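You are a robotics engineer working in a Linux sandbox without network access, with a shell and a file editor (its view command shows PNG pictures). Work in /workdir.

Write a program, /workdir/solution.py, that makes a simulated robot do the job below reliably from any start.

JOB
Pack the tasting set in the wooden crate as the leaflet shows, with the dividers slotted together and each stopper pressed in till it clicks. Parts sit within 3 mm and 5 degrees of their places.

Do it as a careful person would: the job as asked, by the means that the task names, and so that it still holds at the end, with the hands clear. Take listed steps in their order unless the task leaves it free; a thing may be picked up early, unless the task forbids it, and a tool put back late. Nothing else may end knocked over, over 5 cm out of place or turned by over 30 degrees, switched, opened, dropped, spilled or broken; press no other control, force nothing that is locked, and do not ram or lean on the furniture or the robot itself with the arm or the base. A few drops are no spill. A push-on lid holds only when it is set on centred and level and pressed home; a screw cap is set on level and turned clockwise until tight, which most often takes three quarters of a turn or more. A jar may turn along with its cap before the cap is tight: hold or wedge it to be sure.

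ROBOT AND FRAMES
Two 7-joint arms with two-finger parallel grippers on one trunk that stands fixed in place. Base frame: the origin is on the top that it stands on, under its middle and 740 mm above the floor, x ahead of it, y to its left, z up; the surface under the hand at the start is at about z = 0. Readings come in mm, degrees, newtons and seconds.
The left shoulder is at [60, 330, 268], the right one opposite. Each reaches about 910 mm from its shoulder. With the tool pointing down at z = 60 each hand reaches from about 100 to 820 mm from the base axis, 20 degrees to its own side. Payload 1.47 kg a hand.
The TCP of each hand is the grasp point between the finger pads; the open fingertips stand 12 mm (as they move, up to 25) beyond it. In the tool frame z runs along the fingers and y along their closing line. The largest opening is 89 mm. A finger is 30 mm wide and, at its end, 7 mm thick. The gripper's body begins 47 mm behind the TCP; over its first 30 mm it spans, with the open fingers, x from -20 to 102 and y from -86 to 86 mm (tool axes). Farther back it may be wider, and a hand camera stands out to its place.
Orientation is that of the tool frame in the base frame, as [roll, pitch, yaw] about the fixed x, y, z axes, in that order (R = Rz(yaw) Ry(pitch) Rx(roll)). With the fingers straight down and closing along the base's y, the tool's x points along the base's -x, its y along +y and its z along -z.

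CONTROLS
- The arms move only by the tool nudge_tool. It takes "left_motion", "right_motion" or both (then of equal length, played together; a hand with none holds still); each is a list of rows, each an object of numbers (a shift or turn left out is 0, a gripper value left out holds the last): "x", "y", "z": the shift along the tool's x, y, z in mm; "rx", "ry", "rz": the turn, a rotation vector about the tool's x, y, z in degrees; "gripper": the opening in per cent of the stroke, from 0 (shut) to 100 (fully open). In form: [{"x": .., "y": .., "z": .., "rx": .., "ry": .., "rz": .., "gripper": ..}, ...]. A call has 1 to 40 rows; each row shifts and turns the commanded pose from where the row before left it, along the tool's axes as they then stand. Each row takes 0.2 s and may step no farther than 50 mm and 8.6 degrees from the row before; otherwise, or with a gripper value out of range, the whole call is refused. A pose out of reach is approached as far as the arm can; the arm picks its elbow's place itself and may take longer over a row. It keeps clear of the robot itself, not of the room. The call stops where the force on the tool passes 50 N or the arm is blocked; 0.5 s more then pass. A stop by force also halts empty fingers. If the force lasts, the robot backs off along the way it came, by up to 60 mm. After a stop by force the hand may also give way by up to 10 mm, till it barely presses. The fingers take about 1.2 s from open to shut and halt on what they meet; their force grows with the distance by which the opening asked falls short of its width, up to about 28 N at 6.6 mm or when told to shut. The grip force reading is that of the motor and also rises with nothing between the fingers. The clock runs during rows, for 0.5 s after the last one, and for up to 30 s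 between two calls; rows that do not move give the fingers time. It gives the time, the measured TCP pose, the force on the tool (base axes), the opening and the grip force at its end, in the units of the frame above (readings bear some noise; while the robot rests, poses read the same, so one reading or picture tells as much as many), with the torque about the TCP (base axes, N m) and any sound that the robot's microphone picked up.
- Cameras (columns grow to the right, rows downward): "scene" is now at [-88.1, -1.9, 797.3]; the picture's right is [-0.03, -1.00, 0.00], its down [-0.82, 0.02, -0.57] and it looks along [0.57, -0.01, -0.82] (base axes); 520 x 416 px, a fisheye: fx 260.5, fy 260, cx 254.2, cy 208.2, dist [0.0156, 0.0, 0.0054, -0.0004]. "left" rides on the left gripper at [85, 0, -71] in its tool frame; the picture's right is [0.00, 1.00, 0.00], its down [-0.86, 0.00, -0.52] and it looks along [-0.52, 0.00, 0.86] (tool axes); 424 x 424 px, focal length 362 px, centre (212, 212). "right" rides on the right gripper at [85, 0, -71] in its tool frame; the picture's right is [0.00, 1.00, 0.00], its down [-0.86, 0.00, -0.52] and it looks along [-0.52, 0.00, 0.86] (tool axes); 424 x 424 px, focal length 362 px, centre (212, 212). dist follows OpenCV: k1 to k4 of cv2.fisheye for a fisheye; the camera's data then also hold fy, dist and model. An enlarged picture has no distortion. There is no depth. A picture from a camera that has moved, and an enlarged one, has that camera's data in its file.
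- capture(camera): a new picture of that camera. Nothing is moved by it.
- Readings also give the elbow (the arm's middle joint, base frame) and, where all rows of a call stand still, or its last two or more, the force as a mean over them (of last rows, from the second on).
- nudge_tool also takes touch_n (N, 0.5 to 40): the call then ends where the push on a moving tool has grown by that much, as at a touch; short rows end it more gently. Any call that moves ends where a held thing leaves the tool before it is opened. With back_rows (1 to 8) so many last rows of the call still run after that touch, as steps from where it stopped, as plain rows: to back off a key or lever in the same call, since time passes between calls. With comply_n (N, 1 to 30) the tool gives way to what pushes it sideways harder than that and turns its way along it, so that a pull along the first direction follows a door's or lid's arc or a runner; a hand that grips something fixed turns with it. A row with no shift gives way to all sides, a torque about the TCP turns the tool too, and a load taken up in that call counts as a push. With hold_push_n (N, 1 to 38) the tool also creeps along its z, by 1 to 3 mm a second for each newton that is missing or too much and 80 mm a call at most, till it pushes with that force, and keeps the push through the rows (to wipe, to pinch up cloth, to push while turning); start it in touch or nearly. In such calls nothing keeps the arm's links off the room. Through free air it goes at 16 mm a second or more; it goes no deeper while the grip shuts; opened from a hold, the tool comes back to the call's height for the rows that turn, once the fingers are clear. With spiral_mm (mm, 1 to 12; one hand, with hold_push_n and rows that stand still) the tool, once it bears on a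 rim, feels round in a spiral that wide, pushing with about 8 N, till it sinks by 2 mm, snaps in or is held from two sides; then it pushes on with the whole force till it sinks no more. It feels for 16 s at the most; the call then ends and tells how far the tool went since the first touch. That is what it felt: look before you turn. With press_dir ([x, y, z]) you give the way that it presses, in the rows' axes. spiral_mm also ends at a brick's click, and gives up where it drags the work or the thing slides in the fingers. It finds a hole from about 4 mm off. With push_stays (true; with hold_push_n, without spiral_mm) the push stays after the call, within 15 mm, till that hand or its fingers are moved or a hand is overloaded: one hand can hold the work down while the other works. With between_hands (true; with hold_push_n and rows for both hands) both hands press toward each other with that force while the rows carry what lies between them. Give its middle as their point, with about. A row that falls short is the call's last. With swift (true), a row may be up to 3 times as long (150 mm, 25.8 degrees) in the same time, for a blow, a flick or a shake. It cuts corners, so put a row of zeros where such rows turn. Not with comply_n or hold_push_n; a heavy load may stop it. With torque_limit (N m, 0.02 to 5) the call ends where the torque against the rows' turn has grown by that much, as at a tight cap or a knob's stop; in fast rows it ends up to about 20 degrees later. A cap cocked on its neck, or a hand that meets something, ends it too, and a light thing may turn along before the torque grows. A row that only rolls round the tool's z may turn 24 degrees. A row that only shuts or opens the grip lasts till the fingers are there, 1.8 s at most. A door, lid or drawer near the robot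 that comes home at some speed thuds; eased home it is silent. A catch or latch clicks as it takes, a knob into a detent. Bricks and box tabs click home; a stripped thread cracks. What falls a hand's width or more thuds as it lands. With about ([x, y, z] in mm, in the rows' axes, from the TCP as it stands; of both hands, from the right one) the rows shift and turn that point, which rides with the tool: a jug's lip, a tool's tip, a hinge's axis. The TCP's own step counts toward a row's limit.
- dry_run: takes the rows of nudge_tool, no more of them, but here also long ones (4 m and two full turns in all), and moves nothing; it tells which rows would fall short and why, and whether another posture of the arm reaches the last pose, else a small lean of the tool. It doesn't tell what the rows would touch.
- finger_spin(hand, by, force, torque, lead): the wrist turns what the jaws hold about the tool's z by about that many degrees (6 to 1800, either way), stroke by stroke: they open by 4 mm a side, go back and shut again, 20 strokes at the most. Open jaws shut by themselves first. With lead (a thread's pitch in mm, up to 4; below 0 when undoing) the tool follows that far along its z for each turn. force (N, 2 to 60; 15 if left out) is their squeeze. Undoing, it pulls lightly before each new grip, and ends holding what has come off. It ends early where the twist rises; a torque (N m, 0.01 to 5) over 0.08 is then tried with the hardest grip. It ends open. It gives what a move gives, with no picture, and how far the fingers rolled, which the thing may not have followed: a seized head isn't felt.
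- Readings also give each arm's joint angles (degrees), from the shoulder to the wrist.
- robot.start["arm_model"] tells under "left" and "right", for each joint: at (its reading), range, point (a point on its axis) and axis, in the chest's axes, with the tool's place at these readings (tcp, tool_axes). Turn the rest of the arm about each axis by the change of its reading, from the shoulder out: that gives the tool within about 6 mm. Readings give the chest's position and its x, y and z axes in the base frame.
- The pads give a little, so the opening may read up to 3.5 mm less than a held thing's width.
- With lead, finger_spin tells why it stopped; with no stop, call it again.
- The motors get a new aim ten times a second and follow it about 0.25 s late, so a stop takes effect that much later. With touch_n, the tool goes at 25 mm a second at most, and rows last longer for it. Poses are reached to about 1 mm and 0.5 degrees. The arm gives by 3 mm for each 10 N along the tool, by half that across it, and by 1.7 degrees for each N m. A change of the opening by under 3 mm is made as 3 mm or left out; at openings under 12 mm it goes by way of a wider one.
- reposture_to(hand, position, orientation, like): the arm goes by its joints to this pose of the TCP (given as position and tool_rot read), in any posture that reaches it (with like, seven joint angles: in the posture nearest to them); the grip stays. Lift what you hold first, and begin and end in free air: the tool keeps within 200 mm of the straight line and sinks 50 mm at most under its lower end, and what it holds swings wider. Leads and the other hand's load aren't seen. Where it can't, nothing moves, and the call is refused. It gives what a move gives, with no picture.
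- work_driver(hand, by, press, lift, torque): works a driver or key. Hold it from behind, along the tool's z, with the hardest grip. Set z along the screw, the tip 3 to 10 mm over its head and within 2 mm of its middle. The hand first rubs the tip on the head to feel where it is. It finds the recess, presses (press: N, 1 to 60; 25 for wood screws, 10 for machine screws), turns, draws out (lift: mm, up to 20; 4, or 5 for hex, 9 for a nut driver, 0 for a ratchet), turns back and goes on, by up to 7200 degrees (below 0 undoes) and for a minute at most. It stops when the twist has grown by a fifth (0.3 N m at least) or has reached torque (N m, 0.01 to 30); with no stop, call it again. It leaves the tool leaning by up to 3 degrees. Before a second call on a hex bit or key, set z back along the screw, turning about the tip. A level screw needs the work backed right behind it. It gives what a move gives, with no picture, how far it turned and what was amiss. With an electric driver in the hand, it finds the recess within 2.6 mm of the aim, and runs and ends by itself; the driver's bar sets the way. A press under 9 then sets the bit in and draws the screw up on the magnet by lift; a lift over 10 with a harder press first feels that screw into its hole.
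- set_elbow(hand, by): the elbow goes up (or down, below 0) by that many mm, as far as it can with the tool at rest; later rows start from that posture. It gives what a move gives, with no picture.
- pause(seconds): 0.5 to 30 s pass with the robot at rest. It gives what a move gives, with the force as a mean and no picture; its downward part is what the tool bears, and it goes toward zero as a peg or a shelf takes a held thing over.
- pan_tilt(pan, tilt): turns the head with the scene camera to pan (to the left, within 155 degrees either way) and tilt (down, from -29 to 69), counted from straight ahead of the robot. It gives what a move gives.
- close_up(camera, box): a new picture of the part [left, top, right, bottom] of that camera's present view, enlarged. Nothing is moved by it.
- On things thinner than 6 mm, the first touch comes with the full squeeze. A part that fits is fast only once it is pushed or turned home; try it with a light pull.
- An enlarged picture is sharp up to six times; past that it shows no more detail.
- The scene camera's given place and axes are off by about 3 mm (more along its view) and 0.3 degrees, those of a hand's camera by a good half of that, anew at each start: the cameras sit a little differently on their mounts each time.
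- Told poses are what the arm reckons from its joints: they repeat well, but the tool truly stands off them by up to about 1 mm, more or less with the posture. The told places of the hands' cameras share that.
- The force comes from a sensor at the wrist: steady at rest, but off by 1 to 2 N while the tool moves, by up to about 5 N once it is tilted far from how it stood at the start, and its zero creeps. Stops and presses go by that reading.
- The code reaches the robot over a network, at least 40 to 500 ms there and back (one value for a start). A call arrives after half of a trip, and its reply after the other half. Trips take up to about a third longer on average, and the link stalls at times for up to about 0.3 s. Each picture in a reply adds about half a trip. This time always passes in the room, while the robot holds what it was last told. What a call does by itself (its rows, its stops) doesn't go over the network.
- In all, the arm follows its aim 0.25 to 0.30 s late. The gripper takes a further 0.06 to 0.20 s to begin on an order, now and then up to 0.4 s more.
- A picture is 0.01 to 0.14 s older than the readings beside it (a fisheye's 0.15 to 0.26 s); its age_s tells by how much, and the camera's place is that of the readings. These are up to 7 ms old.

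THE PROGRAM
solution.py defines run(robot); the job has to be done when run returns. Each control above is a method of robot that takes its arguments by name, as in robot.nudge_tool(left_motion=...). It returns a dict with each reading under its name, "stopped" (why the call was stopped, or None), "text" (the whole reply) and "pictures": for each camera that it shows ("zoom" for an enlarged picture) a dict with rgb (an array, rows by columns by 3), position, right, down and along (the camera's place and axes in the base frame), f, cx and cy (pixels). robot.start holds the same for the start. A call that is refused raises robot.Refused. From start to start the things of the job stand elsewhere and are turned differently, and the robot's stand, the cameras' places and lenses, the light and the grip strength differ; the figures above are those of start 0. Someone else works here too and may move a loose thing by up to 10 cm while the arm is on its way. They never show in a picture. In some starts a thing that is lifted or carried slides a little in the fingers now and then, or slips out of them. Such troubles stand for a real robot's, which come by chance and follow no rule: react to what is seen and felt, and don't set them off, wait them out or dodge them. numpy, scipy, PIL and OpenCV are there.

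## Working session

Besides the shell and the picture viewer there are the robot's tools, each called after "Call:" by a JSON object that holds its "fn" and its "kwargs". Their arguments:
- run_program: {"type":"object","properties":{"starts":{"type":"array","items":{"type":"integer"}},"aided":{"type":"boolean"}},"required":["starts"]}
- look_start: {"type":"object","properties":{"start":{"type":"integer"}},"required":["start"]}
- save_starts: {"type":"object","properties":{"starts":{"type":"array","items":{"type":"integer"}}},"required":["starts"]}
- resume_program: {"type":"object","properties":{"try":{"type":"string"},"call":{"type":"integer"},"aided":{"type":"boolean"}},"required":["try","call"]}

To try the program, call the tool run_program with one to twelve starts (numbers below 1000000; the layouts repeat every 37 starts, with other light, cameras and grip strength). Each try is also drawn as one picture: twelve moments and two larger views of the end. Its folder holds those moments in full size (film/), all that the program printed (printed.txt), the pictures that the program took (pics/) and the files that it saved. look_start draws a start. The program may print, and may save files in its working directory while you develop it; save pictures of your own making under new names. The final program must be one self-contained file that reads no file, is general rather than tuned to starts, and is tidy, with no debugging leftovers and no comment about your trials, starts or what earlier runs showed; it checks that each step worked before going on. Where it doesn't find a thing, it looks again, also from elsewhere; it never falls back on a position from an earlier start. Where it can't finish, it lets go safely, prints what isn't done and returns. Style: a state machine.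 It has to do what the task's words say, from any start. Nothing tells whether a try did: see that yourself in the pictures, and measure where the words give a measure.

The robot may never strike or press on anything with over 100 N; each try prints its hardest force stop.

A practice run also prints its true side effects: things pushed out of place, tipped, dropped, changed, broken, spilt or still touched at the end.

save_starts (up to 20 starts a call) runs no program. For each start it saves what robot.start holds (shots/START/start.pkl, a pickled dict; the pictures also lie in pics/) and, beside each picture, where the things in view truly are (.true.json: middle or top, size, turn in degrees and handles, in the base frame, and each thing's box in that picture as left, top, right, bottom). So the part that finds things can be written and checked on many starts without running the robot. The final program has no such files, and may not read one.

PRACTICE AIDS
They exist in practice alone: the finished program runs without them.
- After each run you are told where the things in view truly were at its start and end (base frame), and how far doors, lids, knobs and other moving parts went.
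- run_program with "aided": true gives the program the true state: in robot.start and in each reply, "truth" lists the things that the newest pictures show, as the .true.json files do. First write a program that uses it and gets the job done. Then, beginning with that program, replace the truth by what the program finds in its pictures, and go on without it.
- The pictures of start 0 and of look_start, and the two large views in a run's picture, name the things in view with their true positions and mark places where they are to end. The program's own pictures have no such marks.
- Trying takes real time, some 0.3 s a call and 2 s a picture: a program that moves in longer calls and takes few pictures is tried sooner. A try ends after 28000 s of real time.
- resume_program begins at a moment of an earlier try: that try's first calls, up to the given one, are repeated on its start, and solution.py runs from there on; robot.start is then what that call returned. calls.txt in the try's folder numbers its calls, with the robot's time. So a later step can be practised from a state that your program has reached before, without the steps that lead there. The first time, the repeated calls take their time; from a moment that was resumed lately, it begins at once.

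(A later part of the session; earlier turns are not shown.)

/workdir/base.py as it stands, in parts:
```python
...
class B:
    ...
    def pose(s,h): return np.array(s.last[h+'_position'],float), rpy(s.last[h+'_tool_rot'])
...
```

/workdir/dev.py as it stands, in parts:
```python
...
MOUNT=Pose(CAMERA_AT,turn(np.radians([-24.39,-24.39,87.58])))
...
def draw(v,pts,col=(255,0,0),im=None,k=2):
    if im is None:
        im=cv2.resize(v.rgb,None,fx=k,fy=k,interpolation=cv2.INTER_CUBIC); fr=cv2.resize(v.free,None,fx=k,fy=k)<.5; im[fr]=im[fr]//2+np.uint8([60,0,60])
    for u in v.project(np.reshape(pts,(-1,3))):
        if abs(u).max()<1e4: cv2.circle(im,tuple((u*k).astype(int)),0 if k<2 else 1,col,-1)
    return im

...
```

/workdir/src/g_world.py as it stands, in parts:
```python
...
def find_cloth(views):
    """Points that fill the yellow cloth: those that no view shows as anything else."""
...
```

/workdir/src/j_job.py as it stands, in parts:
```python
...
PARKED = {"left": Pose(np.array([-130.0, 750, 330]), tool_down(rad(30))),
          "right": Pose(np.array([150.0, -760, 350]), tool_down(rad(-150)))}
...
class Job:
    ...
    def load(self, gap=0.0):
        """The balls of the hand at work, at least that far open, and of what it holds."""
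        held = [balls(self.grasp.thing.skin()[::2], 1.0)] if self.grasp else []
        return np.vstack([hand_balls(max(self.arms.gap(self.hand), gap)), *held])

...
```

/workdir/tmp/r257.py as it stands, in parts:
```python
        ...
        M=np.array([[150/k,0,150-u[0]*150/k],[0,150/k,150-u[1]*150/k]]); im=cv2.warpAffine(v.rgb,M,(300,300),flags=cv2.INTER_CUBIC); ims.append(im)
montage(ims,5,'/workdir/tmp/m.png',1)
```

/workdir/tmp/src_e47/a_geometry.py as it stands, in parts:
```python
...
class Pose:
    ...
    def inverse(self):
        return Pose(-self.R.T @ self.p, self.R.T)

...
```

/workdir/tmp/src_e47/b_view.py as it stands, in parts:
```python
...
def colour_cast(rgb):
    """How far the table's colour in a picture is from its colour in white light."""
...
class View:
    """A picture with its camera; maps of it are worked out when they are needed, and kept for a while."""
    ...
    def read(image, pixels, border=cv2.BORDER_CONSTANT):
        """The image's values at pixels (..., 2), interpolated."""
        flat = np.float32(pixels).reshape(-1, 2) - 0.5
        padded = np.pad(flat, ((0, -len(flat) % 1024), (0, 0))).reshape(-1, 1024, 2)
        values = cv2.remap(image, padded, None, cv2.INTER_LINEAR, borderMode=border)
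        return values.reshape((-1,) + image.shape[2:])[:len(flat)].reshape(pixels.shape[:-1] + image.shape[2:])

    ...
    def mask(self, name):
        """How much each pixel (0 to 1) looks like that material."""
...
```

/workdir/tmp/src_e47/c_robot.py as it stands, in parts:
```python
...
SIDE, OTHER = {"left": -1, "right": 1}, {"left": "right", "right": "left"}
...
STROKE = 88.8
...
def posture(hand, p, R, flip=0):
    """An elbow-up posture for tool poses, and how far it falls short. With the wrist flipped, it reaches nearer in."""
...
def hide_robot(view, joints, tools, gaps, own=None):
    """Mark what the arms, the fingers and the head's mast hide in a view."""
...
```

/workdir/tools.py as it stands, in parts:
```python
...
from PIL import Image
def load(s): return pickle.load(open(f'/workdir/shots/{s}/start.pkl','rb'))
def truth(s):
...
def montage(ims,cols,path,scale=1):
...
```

```bash
cd /workdir && cat > pp.py <<'EOF'
"pp.py run scale cols a-b|n ... -> tmp/m.png (pictures by their file number)"
import sys,glob,os; sys.path.insert(0,'/workdir')
import numpy as np,cv2
from PIL import Image
exec(open('/workdir/tools.py').read())
fs=sorted(glob.glob('/workdir/runs/%s/pics/*.png'%sys.argv[1]),key=lambda f:int(os.path.basename(f).split('_')[0])); ims=[]
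for a in sys.argv[4:]:
    lo,hi=(list(map(int,a.split('-')))*2)[:2]
    for f in fs:
        n=int(os.path.basename(f).split('_')[0])
        if lo<=n<=hi: ims.append(cv2.putText(cv2.resize(np.array(Image.open(f).convert('RGB')),(424,424)),str(n),(5,22),0,.8,(255,0,0),2))
montage(ims,int(sys.argv[3]),'/workdir/tmp/m.png',float(sys.argv[2])); print(len(ims))
EOF
ls runs/051_start270/pics | grep png | awk -F_ '$1+0>360 && $1+0<500' | tr '\n' ' '; python3 pp.py 051_start270 1 4 360-485
```

```text
375_right.png 385_right.png 392_right.png 393_zoom.png 402_right.png 403_zoom.png 410_right.png 411_zoom.png 422_zoom.png 423_zoom.png 429_right.png 433_right.png 438_right.png 443_right.png 449_right.png 455_right.png 460_zoom.png 466_zoom.png 473_zoom.png 478_right.png 486_right.png 491_right.png 20
```

View /workdir/tmp/m.png

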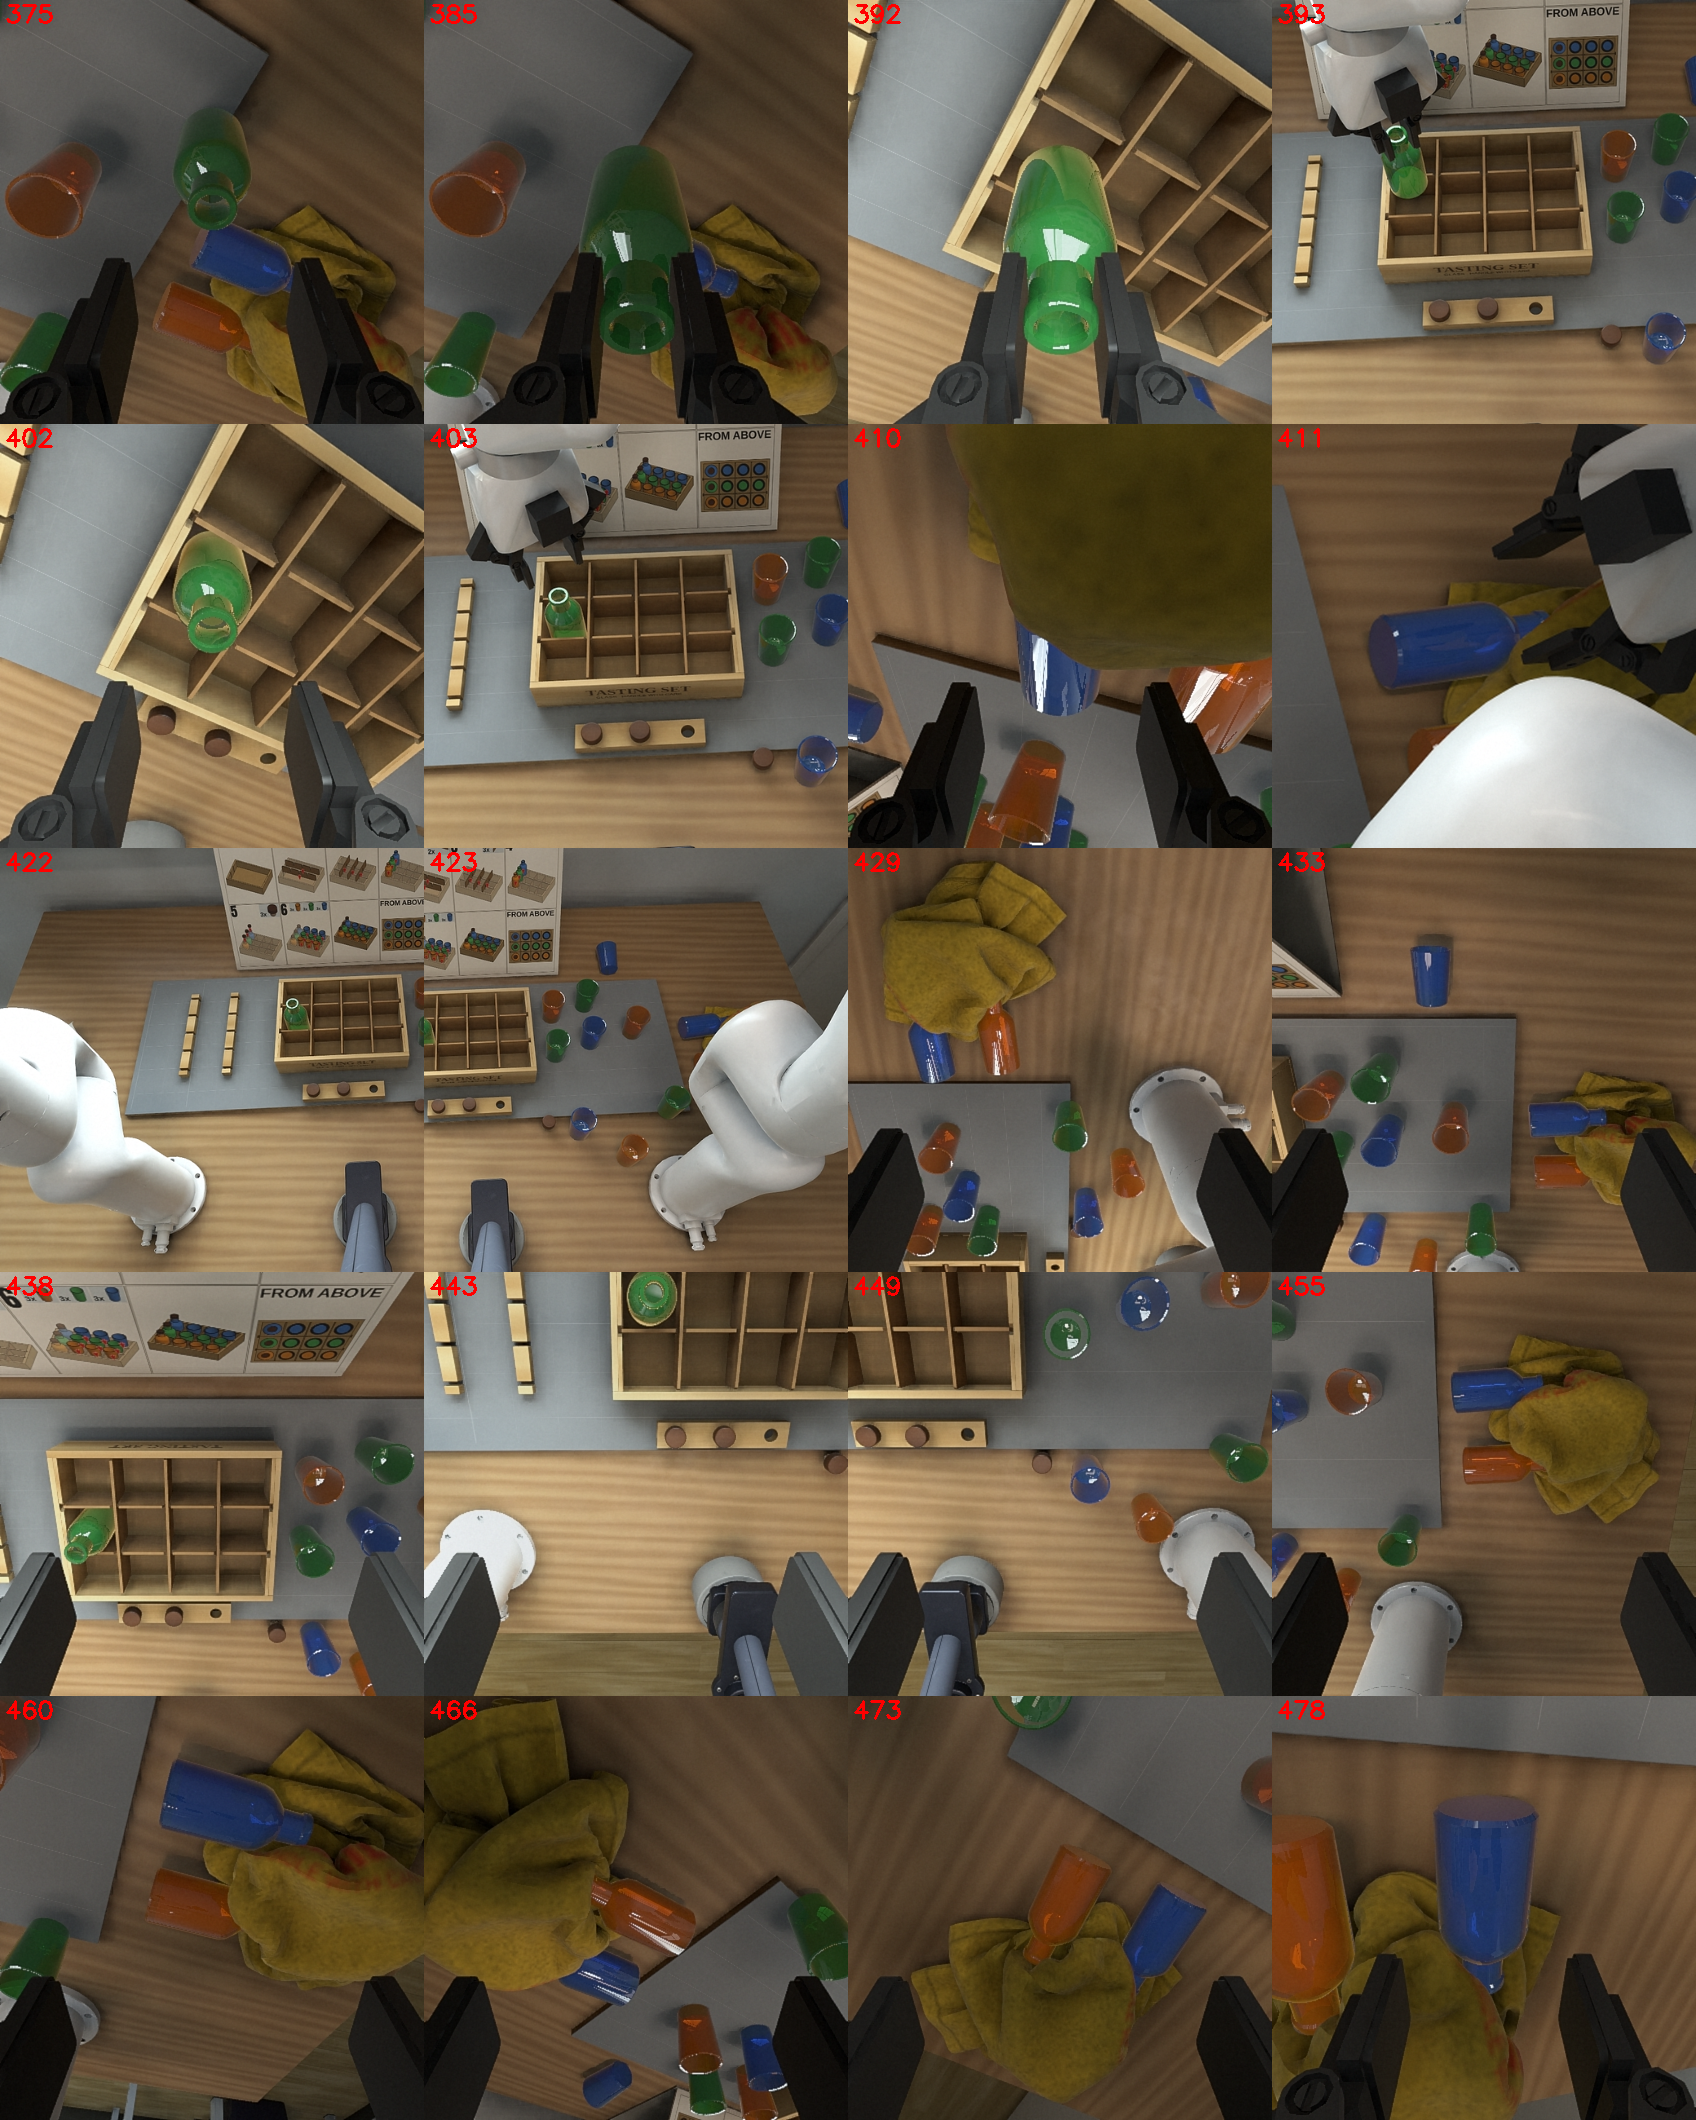

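```bash
cd /workdir && python3 pp.py 051_start270 0.8 4 478-545; python3 - <<'EOF'
import json,glob,os,numpy as np
for f in sorted(glob.glob('/workdir/runs/051_start270/pics/*.json')):
    n=os.path.basename(f).split('_')[0]
    if 400<=int(n)<=520: 
        d=json.load(open(f)); print(os.path.basename(f),np.round(d['position']),np.round(d['along'],2))
EOF
```

```text
9
402_right.json [438. 158. 257.] [-0.45 -0.26 -0.86]
403_zoom.json [-96.  -3. 789.] [ 0.47 -0.02 -0.88]
410_right.json [ 352. -556.  152.] [ 0.12  0.69 -0.71]
411_zoom.json [-96.  -3. 789.] [ 0.47 -0.02 -0.88]
422_zoom.json [-96.  -3. 789.] [ 0.47 -0.02 -0.88]
423_zoom.json [-96.  -3. 789.] [ 0.47 -0.02 -0.88]
429_right.json [ 220. -600.  430.] [ 0.    0.42 -0.91]
433_right.json [ 620. -329.  430.] [-0.37  0.   -0.93]
438_right.json [540. -20. 430.] [-0.31  0.   -0.95]
443_right.json [330. 130. 430.] [-0.37  0.   -0.93]
449_right.json [ 330. -129.  430.] [-0.37  0.   -0.93]
455_right.json [ 399. -420.  430.] [-0.31 -0.   -0.95]
460_zoom.json [ 469. -384.  245.] [-0.61 -0.22 -0.76]
466_zoom.json [ 151. -568.  245.] [ 0.49  0.42 -0.76]
473_zoom.json [ 236. -346.  288.] [ 0.2  -0.35 -0.91]
478_right.json [ 328. -348.  168.] [ 0.27 -0.52 -0.81]
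486_right.json [ 327. -350.  167.] [ 0.28 -0.52 -0.81]
491_right.json [ 530. -326.  174.] [ 0.   -0.52 -0.86]
519_zoom.json [-96.  -3. 789.] [ 0.47 -0.02 -0.88]
520_zoom.json [-96.  -3. 789.] [ 0.47 -0.02 -0.88]
```

View /workdir/tmp/m.png

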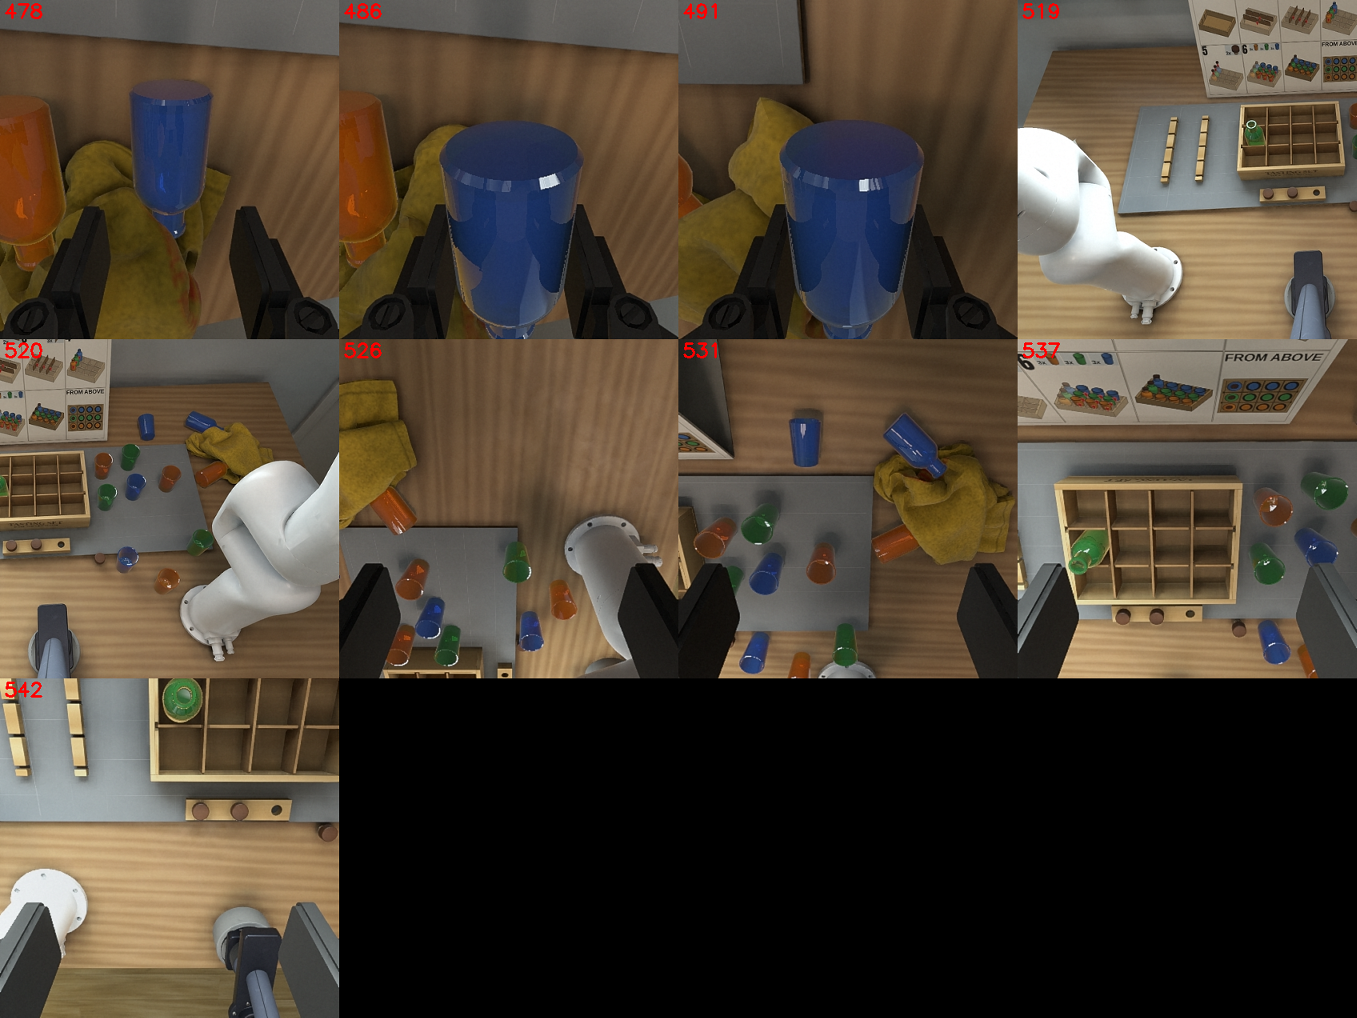

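```bash
cd /workdir && for d in runs/0[3-5]*_start*; do s=${d##*start}; [ $((s%37)) = 11 -o $((s%37)) = 10 ] && [ -f $d/log.txt ] && { echo "== $d layout $((s%37))"; grep "plan .* bottle\|TROUBLE" $d/log.txt | cut -c1-200 | head -12; }; done; cat dev.py; sed -n 1,142p src/b_view.py
```

```text
== runs/040_start195 layout 10
325/604   plan green bottle [ 394.  -283.6   56.5] ax [0.0, 0.0, 1.0] right b0 w23 c0/1/2 lean 0/0 way [0. 0. 1.] to green bottle [315.2 167.   63.5] ax [0.0, 0.0, 1.0]
355/657   plan orange bottle [ 220.5 -283.5   56.5] ax [0.0, 0.0, 1.0] right b-15 w23 c1/10/4 lean 15/15 way [0. 0. 1.] to orange bottle [257.8 165.8  63.5] ax [0.0, 0.0, 1.0]
386/705   plan blue bottle [ 326.7 -394.2   24.4] ax [-0.08, -1.0, 0.03] right b120 w44 c3/16/7 lean 32/30 way [0. 0. 1.] to blue bottle [ 590. -415.   23.] ax [-0.0, -1.0, 0.0]
429/786   plan blue bottle [ 590.4 -416.    21.4] ax [0.0, -1.0, 0.01] right b45 w44 c2/13/11 lean 44/45 way [0. 0. 1.] to blue bottle [ 590.  -415.    48.5] ax [0.0, 0.0, 1.0]
457/839   plan blue bottle [ 590.  -415.    47.5] ax [0.0, 0.0, 1.0] right b0 w23 c0/4/4 lean 0/0 way [0. 0. 1.] to blue bottle [371.9 166.5  63.5] ax [0.0, 0.0, 1.0]
768/1284 TROUBLE take the fingers met something on their way to the green glass
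== runs/040_start196 layout 11
329/592   plan green bottle [ 440.1 -365.1   56.5] ax [0.0, 0.0, 1.0] right b0 w23 c0/1/2 lean 0/0 way [0. 0. 1.] to green bottle [364.  115.9  63.5] ax [0.0, 0.0, 1.0]
361/646   plan blue bottle [ 373.6 -443.6   24.6] ax [0.09, -0.99, 0.05] right b75 w44 c3/15/25 lean 19/75 way [-0.2 -0.2  0.9] to blue bottle [ 530.  -520.    48.5] ax [0.0, 0.0, 1.0]
388/696   plan blue bottle [ 530.  -520.    47.5] ax [0.0, 0.0, 1.0] right b0 w23 c0/4/4 lean 0/0 way [0. 0. 1.] to blue bottle [420.9 115.6  63.5] ax [0.0, 0.0, 1.0]
419/752   plan orange bottle [ 297.4 -447.6   25.7] ax [0.07, -1.0, 0.04] right b75 w44 c2/12/24 lean 13/75 way [0. 0. 1.] to orange bottle [ 530.  -415.    48.5] ax [0.0, 0.0, 1.0]
427/772 TROUBLE take the orange bottle isn't seen where it was
503/917   plan orange bottle [ 295.1 -448.    25. ] ax [0.07, -1.0, 0.05] right b90 w44 c2/13/4 lean 15/0 way [0.3 0.1 1. ] to orange bottle [ 530. -415.   23.] ax [-0.71, -0.71, 0.0]
547/1001   plan orange bottle [ 531.1 -415.8   22.6] ax [-0.71, -0.71, 0.01] right b-45 w44 c2/12/11 lean 44/45 way [0. 0. 1.] to orange bottle [ 530.  -415.    48.5] ax [0.0, 0.0, 1.0]
576/1055   plan orange bottle [ 530.  -415.    47.5] ax [0.0, 0.0, 1.0] right b0 w23 c0/4/4 lean 0/0 way [0. 0. 1.] to orange bottle [306.4 115.6  63.5] ax [0.0, 0.0, 1.0]
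784/1340 TROUBLE take the fingers didn't get hold of the green glass
== runs/045_start232 layout 10
334/587   plan green bottle [ 394.  -283.6   56.5] ax [0.0, 0.0, 1.0] right b0 w23 c0/1/2 lean 0/0 way [0. 0. 1.] to green bottle [315.8 166.7  63.5] ax [0.0, 0.0, 1.0]
371/642   plan orange bottle [ 219.8 -282.6   56.5] ax [0.0, 0.0, 1.0] right b-15 w23 c1/10/4 lean 15/15 way [0. 0. 1.] to orange bottle [258.4 165.7  63.5] ax [0.0, 0.0, 1.0]
400/682   plan blue bottle [ 326.3 -393.    25.6] ax [-0.07, -1.0, 0.05] right b105 w44 c3/16/4 lean 18/15 way [0.  0.3 1. ] to blue bottle [ 590. -415.   23.] ax [-0.0, -1.0, 0.0]
448/752   plan blue bottle [ 589.9 -416.5   22.1] ax [-0.01, -1.0, 0.03] right b-45 w44 c2/10/12 lean 43/45 way [0. 0. 1.] to blue bottle [ 560.  -520.    48.5] ax [0.0, 0.0, 1.0]
474/792   plan blue bottle [ 560.  -520.    47.5] ax [0.0, 0.0, 1.0] right b0 w23 c0/4/4 lean 0/0 way [0. 0. 1.] to blue bottle [372.9 165.   63.5] ax [0.0, 0.0, 1.0]
484/806 TROUBLE take stopped in row 5 (right hand): the held thing left the tool; the commanded pose is now the measured one
544/909   plan blue bottle [ 597.8 -567.7   21.6] ax [0.63, -0.77, 0.08] right b75 w44 c2/4/25 lean 10/75 way [0. 0. 1.] to blue bottle [ 560.  -520.    48.5] ax [0.0, 0.0, 1.0]
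555/933   plan blue bottle [ 597.8 -567.7   21.6] ax [0.63, -0.77, 0.08] right b-90 w44 c2/4/4 lean 5/0 way [0. 0. 1.] to blue bottle [ 485. -415.   23.] ax [-0.71, -0.71, 0.0]
599/1003   plan blue bottle [ 485.4 -413.4   23.2] ax [-0.71, -0.71, 0.0] right b-45 w44 c2/11/12 lean 45/45 way [0. 0. 1.] to blue bottle [ 560.  -520.    48.5] ax [0.0, 0.0, 1.0]
626/1048   plan blue bottle [ 560.  -520.    47.5] ax [0.0, 0.0, 1.0] right b0 w23 c0/3/4 lean 0/0 way [0. 0. 1.] to blue bottle [372.4 167.   63.5] ax [0.0, 0.0, 1.0]
== runs/045_start233 layout 11
336/556   plan green bottle [ 441.3 -365.    56.5] ax [0.0, 0.0, 1.0] right b0 w23 c0/1/2 lean 0/0 way [0. 0. 1.] to green bottle [365.5 115.9  63.5] ax [0.0, 0.0, 1.0]
368/605   plan blue bottle [ 374.3 -442.9   24.1] ax [0.09, -0.99, 0.06] right b75 w44 c2/15/25 lean 19/75 way [-0.2 -0.2  0.9] to blue bottle [ 530.  -520.    48.5] ax [0.0, 0.0, 1.0]
378/623 TROUBLE take the fingers met something on their way to the blue bottle
438/725   plan blue bottle [ 374.9 -442.6   23.4] ax [0.09, -0.99, 0.04] right b-90 w44 c3/21/4 lean 15/0 way [-0.3  0.   1. ] to blue bottle [ 530. -415.   23.] ax [-0.0, -1.0, 0.0]
445/743   plan blue bottle [ 374.9 -442.6   23.4] ax [0.09, -0.99, 0.04] right b90 w44 c3/42/4 lean 15/0 way [-0.3  0.   1. ] to blue bottle [ 530. -415.   23.] ax [0.0, 1.0, 0.0]
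449/752   plan blue bottle [ 374.9 -442.6   23.4] ax [0.09, -0.99, 0.04] None
449/752   plan orange bottle [ 293.6 -448.    25.4] ax [0.08, -1.0, 0.04] right b75 w44 c2/9/24 lean 13/75 way [0. 0. 1.] to orange bottle [ 530.  -415.    48.5] ax [0.0, 0.0, 1.0]
457/771 TROUBLE take the orange bottle isn't seen where it was
514/871   plan blue bottle [ 375.2 -442.5   23.4] ax [0.1, -0.99, 0.04] None
514/871   plan orange bottle [ 293.4 -447.4   24.8] ax [0.08, -1.0, 0.05] right b-75 w44 c2/9/5 lean 12/15 way [0. 0. 1.] to orange bottle [ 530. -415.   23.] ax [-0.71, -0.71, 0.0]
555/943   plan blue bottle [ 375.2 -442.5   23.4] ax [0.1, -0.99, 0.04] None
555/943   plan orange bottle [ 530.7 -414.7   21.7] ax [-0.71, -0.7, -0.0] right b60 w44 c2/8/17 lean 30/60 way [0. 0. 1.] to orange bottle [ 530.  -520.    48.5] ax [0.0, 0.0, 1.0]
import sys,glob,time; sys.path.insert(0,'/workdir')
from tools import *
for _f in sorted(glob.glob(__import__('os').environ.get('SRC','/workdir/src')+'/*.py')): exec(compile(open(_f).read(),_f,'exec'))
np.set_printoptions(precision=1,suppress=True,linewidth=170)
def tool(d,h): return Pose(np.array(d[h+'_position']),Rotation.from_euler('xyz',d[h+'_tool_rot'],degrees=True).as_matrix())
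def hide(v,st,own=None): hide_robot(v,{h:np.radians(st[h+'_joint angles']) for h in SIDE},{h:tool(st,h) for h in SIDE},{h:st[h+'_finger_gap'] for h in SIDE},own)
MOUNT=Pose(CAMERA_AT,turn(np.radians([-24.39,-24.39,87.58])))
def dataset(s):
    r='009_start%d'%s; V={}
    for h,names in (('right','ABCD'),('left','RK')):
        C={n:P(r,n) for n in names}; cast=np.median([colour_cast(c['rgb']) for c in C.values()],0)
        vs=[View(c,cast) for c in C.values()]
        for v in vs: v.pose=MOUNT
        sh,q=calibrate_mount(vs)
        for n,v in zip(names,vs):
            v.pose=tool(C[n]['state'],h)@MOUNT.shifted(sh); hide(v,C[n]['state'],h); V[n]=v
    cast=colour_cast(P(r,'SR')['rgb'])
    for n in ('SL','SR'):
        c=P(r,n); V[n]=View(c,cast); hide(V[n],c['state'])
    return V
def draw(v,pts,col=(255,0,0),im=None,k=2):
    if im is None:
        im=cv2.resize(v.rgb,None,fx=k,fy=k,interpolation=cv2.INTER_CUBIC); fr=cv2.resize(v.free,None,fx=k,fy=k)<.5; im[fr]=im[fr]//2+np.uint8([60,0,60])
    for u in v.project(np.reshape(pts,(-1,3))):
        if abs(u).max()<1e4: cv2.circle(im,tuple((u*k).astype(int)),0 if k<2 else 1,col,-1)
    return im

_DS=None
def cached_dataset(s):
    global _DS
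    if _DS is None: _DS=pickle.load(open('/workdir/tmp/ds.pkl','rb'))
    V={}
    for n,d in _DS[s].items():
        v=View(dict(rgb=d['rgb'],position=d['p'],right=d['R'][:,0],down=d['R'][:,1],along=d['R'][:,2],f=d['f'],cx=d['centre'][0],cy=d['centre'][1]),d['cast']); v.free=d['free'].copy(); V[n]=v
    return V

# ---------------------------------------------------------------- pictures

WOOD_HUE = np.array([0.22, -0.38])      # log(R/G) and log(B/G) of the table top in white light
COLOURS = ("orange", "green", "blue")   # the crate's rows, from the front
# How brightness and hue change wherever such a colour lies over any background.
TINTS = {"orange": (-0.15, 1.0, 0.0), "green": (-0.15, -0.9, -0.3),
         "blue": (-0.15, -0.5, 0.7), "brown": (-0.5, 0.6, 0.3)}


def ramp(value, low, high):
    return np.clip((value - low) / (high - low), 0, 1)


def log_colour(rgb, blur):
    """Channels: brightness, log(R/G), log(B/G)."""
    L = np.log(cv2.GaussianBlur(rgb.astype(np.float32), (0, 0), blur) + 6)
    return np.dstack([L.mean(2), L[..., 0] - L[..., 1], L[..., 2] - L[..., 1]])


def colour_cast(rgb):
    """How far the table's colour in a picture is from its colour in white light."""
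    hue = log_colour(rgb, 2.0)[..., 1:].reshape(-1, 2)
    centre = WOOD_HUE
    for reach in (0.22, 0.15, 0.1, 0.1):
        near = np.linalg.norm(hue - centre, axis=1) < reach
        if near.sum() > 500:
            centre = np.median(hue[near], axis=0)
    return centre - WOOD_HUE


class View:
    """A picture with its camera; maps of it are worked out when they are needed, and kept for a while."""

    def __init__(self, picture, cast=(0.0, 0.0)):
        self.rgb, self.cast = picture["rgb"], np.float32(cast)
        self.pose = Pose(np.array(picture["position"], float),
                         np.column_stack([picture["right"], picture["down"], picture["along"]]))
        self.f, self.centre = picture["f"], np.array([picture["cx"], picture["cy"]], float)
        self.fisheye = picture["dist"] if picture.get("model") == "fisheye" else None
        self.free = np.ones(self.rgb.shape[:2], np.float32)    # 0 where the robot hides the view

    def project(self, points):
        q = self.pose.into(points)
        if self.fisheye is None:
            return self.centre + self.f * q[..., :2] / np.maximum(q[..., 2:], 1.0)
        r = np.linalg.norm(q[..., :2], axis=-1, keepdims=True)
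        angle = np.arctan2(r, q[..., 2:])
        angle = angle * (1 + sum(k * angle ** (2 * i + 2) for i, k in enumerate(self.fisheye)))
        return self.centre + self.f * angle * q[..., :2] / np.maximum(r, 1e-9)

    def pixel_size(self, point):
        return max(self.pose.into(point)[2], 1.0) / self.f

    @staticmethod
    def read(image, pixels, border=cv2.BORDER_CONSTANT):
        """The image's values at pixels (..., 2), interpolated."""
        flat = np.float32(pixels).reshape(-1, 2) - 0.5
        padded = np.pad(flat, ((0, -len(flat) % 1024), (0, 0))).reshape(-1, 1024, 2)
        values = cv2.remap(image, padded, None, cv2.INTER_LINEAR, borderMode=border)
        return values.reshape((-1,) + image.shape[2:])[:len(flat)].reshape(pixels.shape[:-1] + image.shape[2:])

    def at(self, image, points):
        return self.read(image, self.project(points))

    @lru_cache(32)
    def colour(self, blur):
        return log_colour(self.rgb, blur) - np.float32([0, *self.cast])

    @lru_cache(20)
    def greyness(self, blur):
        _, red, blue = cv2.split(self.colour(0.8))
        return cv2.GaussianBlur(ramp(blue - red, -0.45, -0.28), (0, 0), blur)

    @lru_cache(64)
    def mask(self, name):
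        """How much each pixel (0 to 1) looks like that material."""
        light, red, blue = cv2.split(self.colour(0.8))
        if name == "blue":
            return ramp(blue - 0.6 * red, 0.17, 0.37) * ramp(blue, 0.1, 0.2) * ramp(light, 3.0, 3.3)
        if name == "green":
            return ramp(np.minimum(-red - 0.6 * blue - 0.1, -2 * red + 0.05), 0.08, 0.3) * ramp(-blue, -0.05, 0.1)
        if name == "orange":
            return ramp(np.maximum(red + blue, red - 0.48), -0.08, 0.0) * ramp(red, 0.1, 0.2) * ramp(-blue, 0.05, 0.15)
        if name == "brown":
            around = cv2.resize(cv2.medianBlur(np.uint8(40 * light[::4, ::4]), 25), light.shape[::-1]) / np.float32(40)
            return (ramp(red + blue + 0.3 * np.clip(around - light - 0.2, 0, 0.7), -0.06, 0.01)
                    * ramp(red, 0.06, 0.13) * ramp(-red, -0.6, -0.5) * ramp(-blue, -0.05, 0.03))
        if name == "cork":
            detail = np.abs(log_colour(self.rgb, 0.5) - log_colour(self.rgb, 1.6))[..., 0]
            speckle = cv2.GaussianBlur(detail, (0, 0), 1.5)
            return ramp(speckle - np.median(speckle), 0.005, 0.06)
        return ramp(-blue, 0.6, 0.75) * ramp(-red, -0.36, -0.28) * ramp(red, -0.02, 0.06)    # yellow

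    def sees(self, points):
        return self.at(self.free, points)

    def hide(self, points):
        """Mark the convex hull of these points as hidden."""
        points = points[self.pose.into(points)[:, 2] > 15]
        if len(points) > 2:
            corners = np.clip(self.project(points), -3000, 3000).astype(np.int32)
            cv2.fillConvexPoly(self.free, cv2.convexHull(corners), 0.0)

    def steps(self, image, points, normals, reach):
        """The image's step, from outside to inside, across edges at points with outward normals."""
        here = self.project(points)
        across = reach * unit(self.project(points + 0.5 * normals) - here)
        step = (self.read(image, here - across, cv2.BORDER_REPLICATE)
                - self.read(image, here + across, cv2.BORDER_REPLICATE))
        seen = self.read(self.free, here)
        return step * (seen[..., None] if image.ndim == 3 else seen)


def line(a, b, normal, spacing):
    """Rows of a point and its outward normal along an edge from a to b."""
    a, b = np.array(a, float), np.array(b, float)
    count = max(2, round(dist(a, b) / spacing))
    points = a + np.outer((np.arange(count) + 0.5) / count, b - a)
    return np.hstack([points, np.tile(np.array(normal, float), (count, 1))])


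def mirrored(edges, axis):
    flip = np.ones(6)
    flip[[axis, axis + 3]] = -1
    return np.vstack([edges, edges * flip])


def placed(edges, p, R):
    """Edge points and normals for a batch of poses."""
    return edges[:, :3] @ R.swapaxes(-1, -2) + p[..., None, :], edges[:, 3:] @ R.swapaxes(-1, -2)


def soft(step, scale):
    """A step, levelled off so that a few strong edges don't outweigh the rest."""
    return step / (np.abs(step) + scale)


def strength(step, scale=0.25):
    """The levelled size of a colour step."""
    return soft(np.sqrt(step[..., 0] ** 2 + 4 * (step[..., 1] ** 2 + step[..., 2] ** 2)), scale)
```

```bash
cd /workdir && ls shots | head -50 | tr '\n' ' '; python3 - <<'EOF'
import json,glob,os
for s in range(37):
    fs=glob.glob('/workdir/shots/%d/pics/*scene*.true.json'%s)+glob.glob('/workdir/shots/%d/*scene*.true.json'%s)
    if not fs: continue
    d=json.load(open(fs[0])); d=d if isinstance(d,list) else d.get('things',d)
    out=[(t['name'],t['centre']) for t in d if ('bottle' in t['name'] and 22.5<t['centre'][2]<45) or 'tee' in t['name']]
    print(s,out)
EOF
```

```text
0 1 10 11 12 13 14 15 16 17 18 19 2 20 21 22 23 24 25 26 27 28 29 3 30 31 32 33 34 35 36 4 5 6 7 8 9 0 []
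1 []
2 []
3 []
4 []
5 []
6 []
7 [('blue bottle', [411.0, -350.0, 24.0])]
8 []
9 []
10 [('blue bottle', [327.0, -394.0, 27.0])]
11 [('blue bottle', [374.0, -443.0, 25.0]), ('orange bottle', [298.0, -447.0, 26.0])]
12 []
13 []
14 []
15 []
16 []
17 []
18 [('blue bottle', [326.0, -432.0, 29.0])]
19 []
20 []
21 []
22 []
23 []
24 []
25 [('blue bottle', [386.0, -395.0, 27.0])]
26 []
27 []
28 []
29 []
30 []
31 []
32 [('blue bottle', [406.0, -449.0, 23.0])]
33 []
34 []
35 []
36 [('blue bottle', [377.0, -348.0, 26.0])]
```

```bash
cd /workdir && cat > tmp/cv.py <<'EOF'
exec(open('/workdir/dev.py').read())
import json
def load(run,n):
    f=glob.glob('/workdir/runs/%s/pics/%03d_*.json'%(run,n))[0]; d=json.load(open(f)); d['rgb']=np.array(Image.open(f[:-5]+'.png').convert('RGB')); return d
PQ={h:posture(h,PARKED[h].p,PARKED[h].R)[0] for h in SIDE}
def views_of(run,hand_ns,scene_ns,gap=STROKE):
    ps=[load(run,n) for n in hand_ns]; cast=np.median([colour_cast(p['rgb']) for p in ps],0); out=[]
    for p in ps:
        v=View(p,cast); t=v.pose@MOUNT.inverse(); q=posture('right',t.p,t.R)[0]
        hide_robot(v,dict(PQ,right=q),dict(PARKED,right=t),dict(left=STROKE,right=gap),'right'); out.append(v)
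    for n in scene_ns:
        p=load(run,n); v=View(p,colour_cast(p['rgb'])); hide_robot(v,PQ,PARKED,dict(left=STROKE,right=STROKE),'scene'); out.append(v)
    return out
if __name__=='__main__':
    V=views_of('051_start270',[429,433,438,443,449,455],[422,423])
    C=find_cloth(V); print(len(C),C.min(0),C.max(0))
    ims=[]
    for v in [V[0],V[1],V[5]]:
        ims.append(cv2.resize(draw(v,C[C[:,2]<30],k=2),(640,640)))
    for v in [V[0],V[1],V[5]]:
        ims.append(cv2.resize(np.uint8(255*np.dstack([v.mask('yellow'),v.mask('orange'),v.mask('blue')])),(640,640)))
    montage(ims,3,'/workdir/tmp/m.png')
    for z in (9,21,33,45,57):
        print('z',z)
        for y in np.arange(-760,-150,6.0):
            if -520<y<-410: print('%5d '%y+''.join('#' if (np.abs(C-[x,y,z]).max(1)<1).any() else '.' for x in np.arange(252,432,6.0)))
EOF
python3 tmp/cv.py
```

```text
3931 [ 216. -622.    3.] [ 432. -430.   63.]
z 9
 -514 #############...............#.
 -508 #############..............##.
 -502 #############..............##.
 -496 #############.............###.
 -490 ..###########.............####
 -484 ....########..............####
 -478 ........####............#.####
 -472 ........####...........##..###
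 -466 .........##...........#####.##
 -460 .........##.............###.##
 -454 ..........#..............##.#.
 -448 .........................#....
 -442 ..............................
 -436 ................#.............
 -430 ..............................
 -424 ..............................
 -418 ..............................
 -412 ..............................
z 21
 -514 ############..................
 -508 ############...............#..
 -502 ############..............##..
 -496 .###########..............##..
 -490 ...#########.............###..
 -484 ......#####.............####..
 -478 ........###..............####.
 -472 .........##..............####.
 -466 .........##..............####.
 -460 .........#..............#.###.
 -454 ..............................
 -448 ..............................
 -442 ..............................
 -436 ..............................
 -430 ..............................
 -424 ..............................
 -418 ..............................
 -412 ..............................
z 33
 -514 ###########...................
 -508 ###########...................
 -502 ###########...................
 -496 .##########..............#....
 -490 ....#######.............###...
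 -484 ......#.###.............###...
 -478 .........#...............##...
 -472 .........................##...
 -466 .........#...............##...
 -460 .........................#....
 -454 ..............................
 -448 ..............................
 -442 ..............................
 -436 ..............................
 -430 ..............................
 -424 ..............................
 -418 ..............................
 -412 ..............................
z 45
 -514 .##########...................
 -508 .#########....................
 -502 .#########....................
 -496 ...#######..............#.....
 -490 .....#####..............#.....
 -484 ......#.##.............##.....
 -478 ......#.#.....................
 -472 ......................#.#.....
 -466 ......................#.#.....
 -460 ..............................
 -454 ..............................
 -448 ..............................
 -442 .................#............
 -436 .................#............
 -430 .................#............
 -424 ..............................
 -418 ..............................
 -412 ..............................
z 57
 -514 ###########...................
 -508 ..########....................
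 -502 ...######.....................
 -496 ....#####.....................
 -490 .......##.....................
 -484 ......###..............#......
 -478 ......###.............#.......
 -472 ......................#.......
 -466 .....................#........
 -460 .....................##.......
 -454 .....................#........
 -448 ..............................
 -442 ..............................
 -436 ................##............
 -430 ................##............
 -424 ..............................
 -418 ..............................
 -412 ..............................
```

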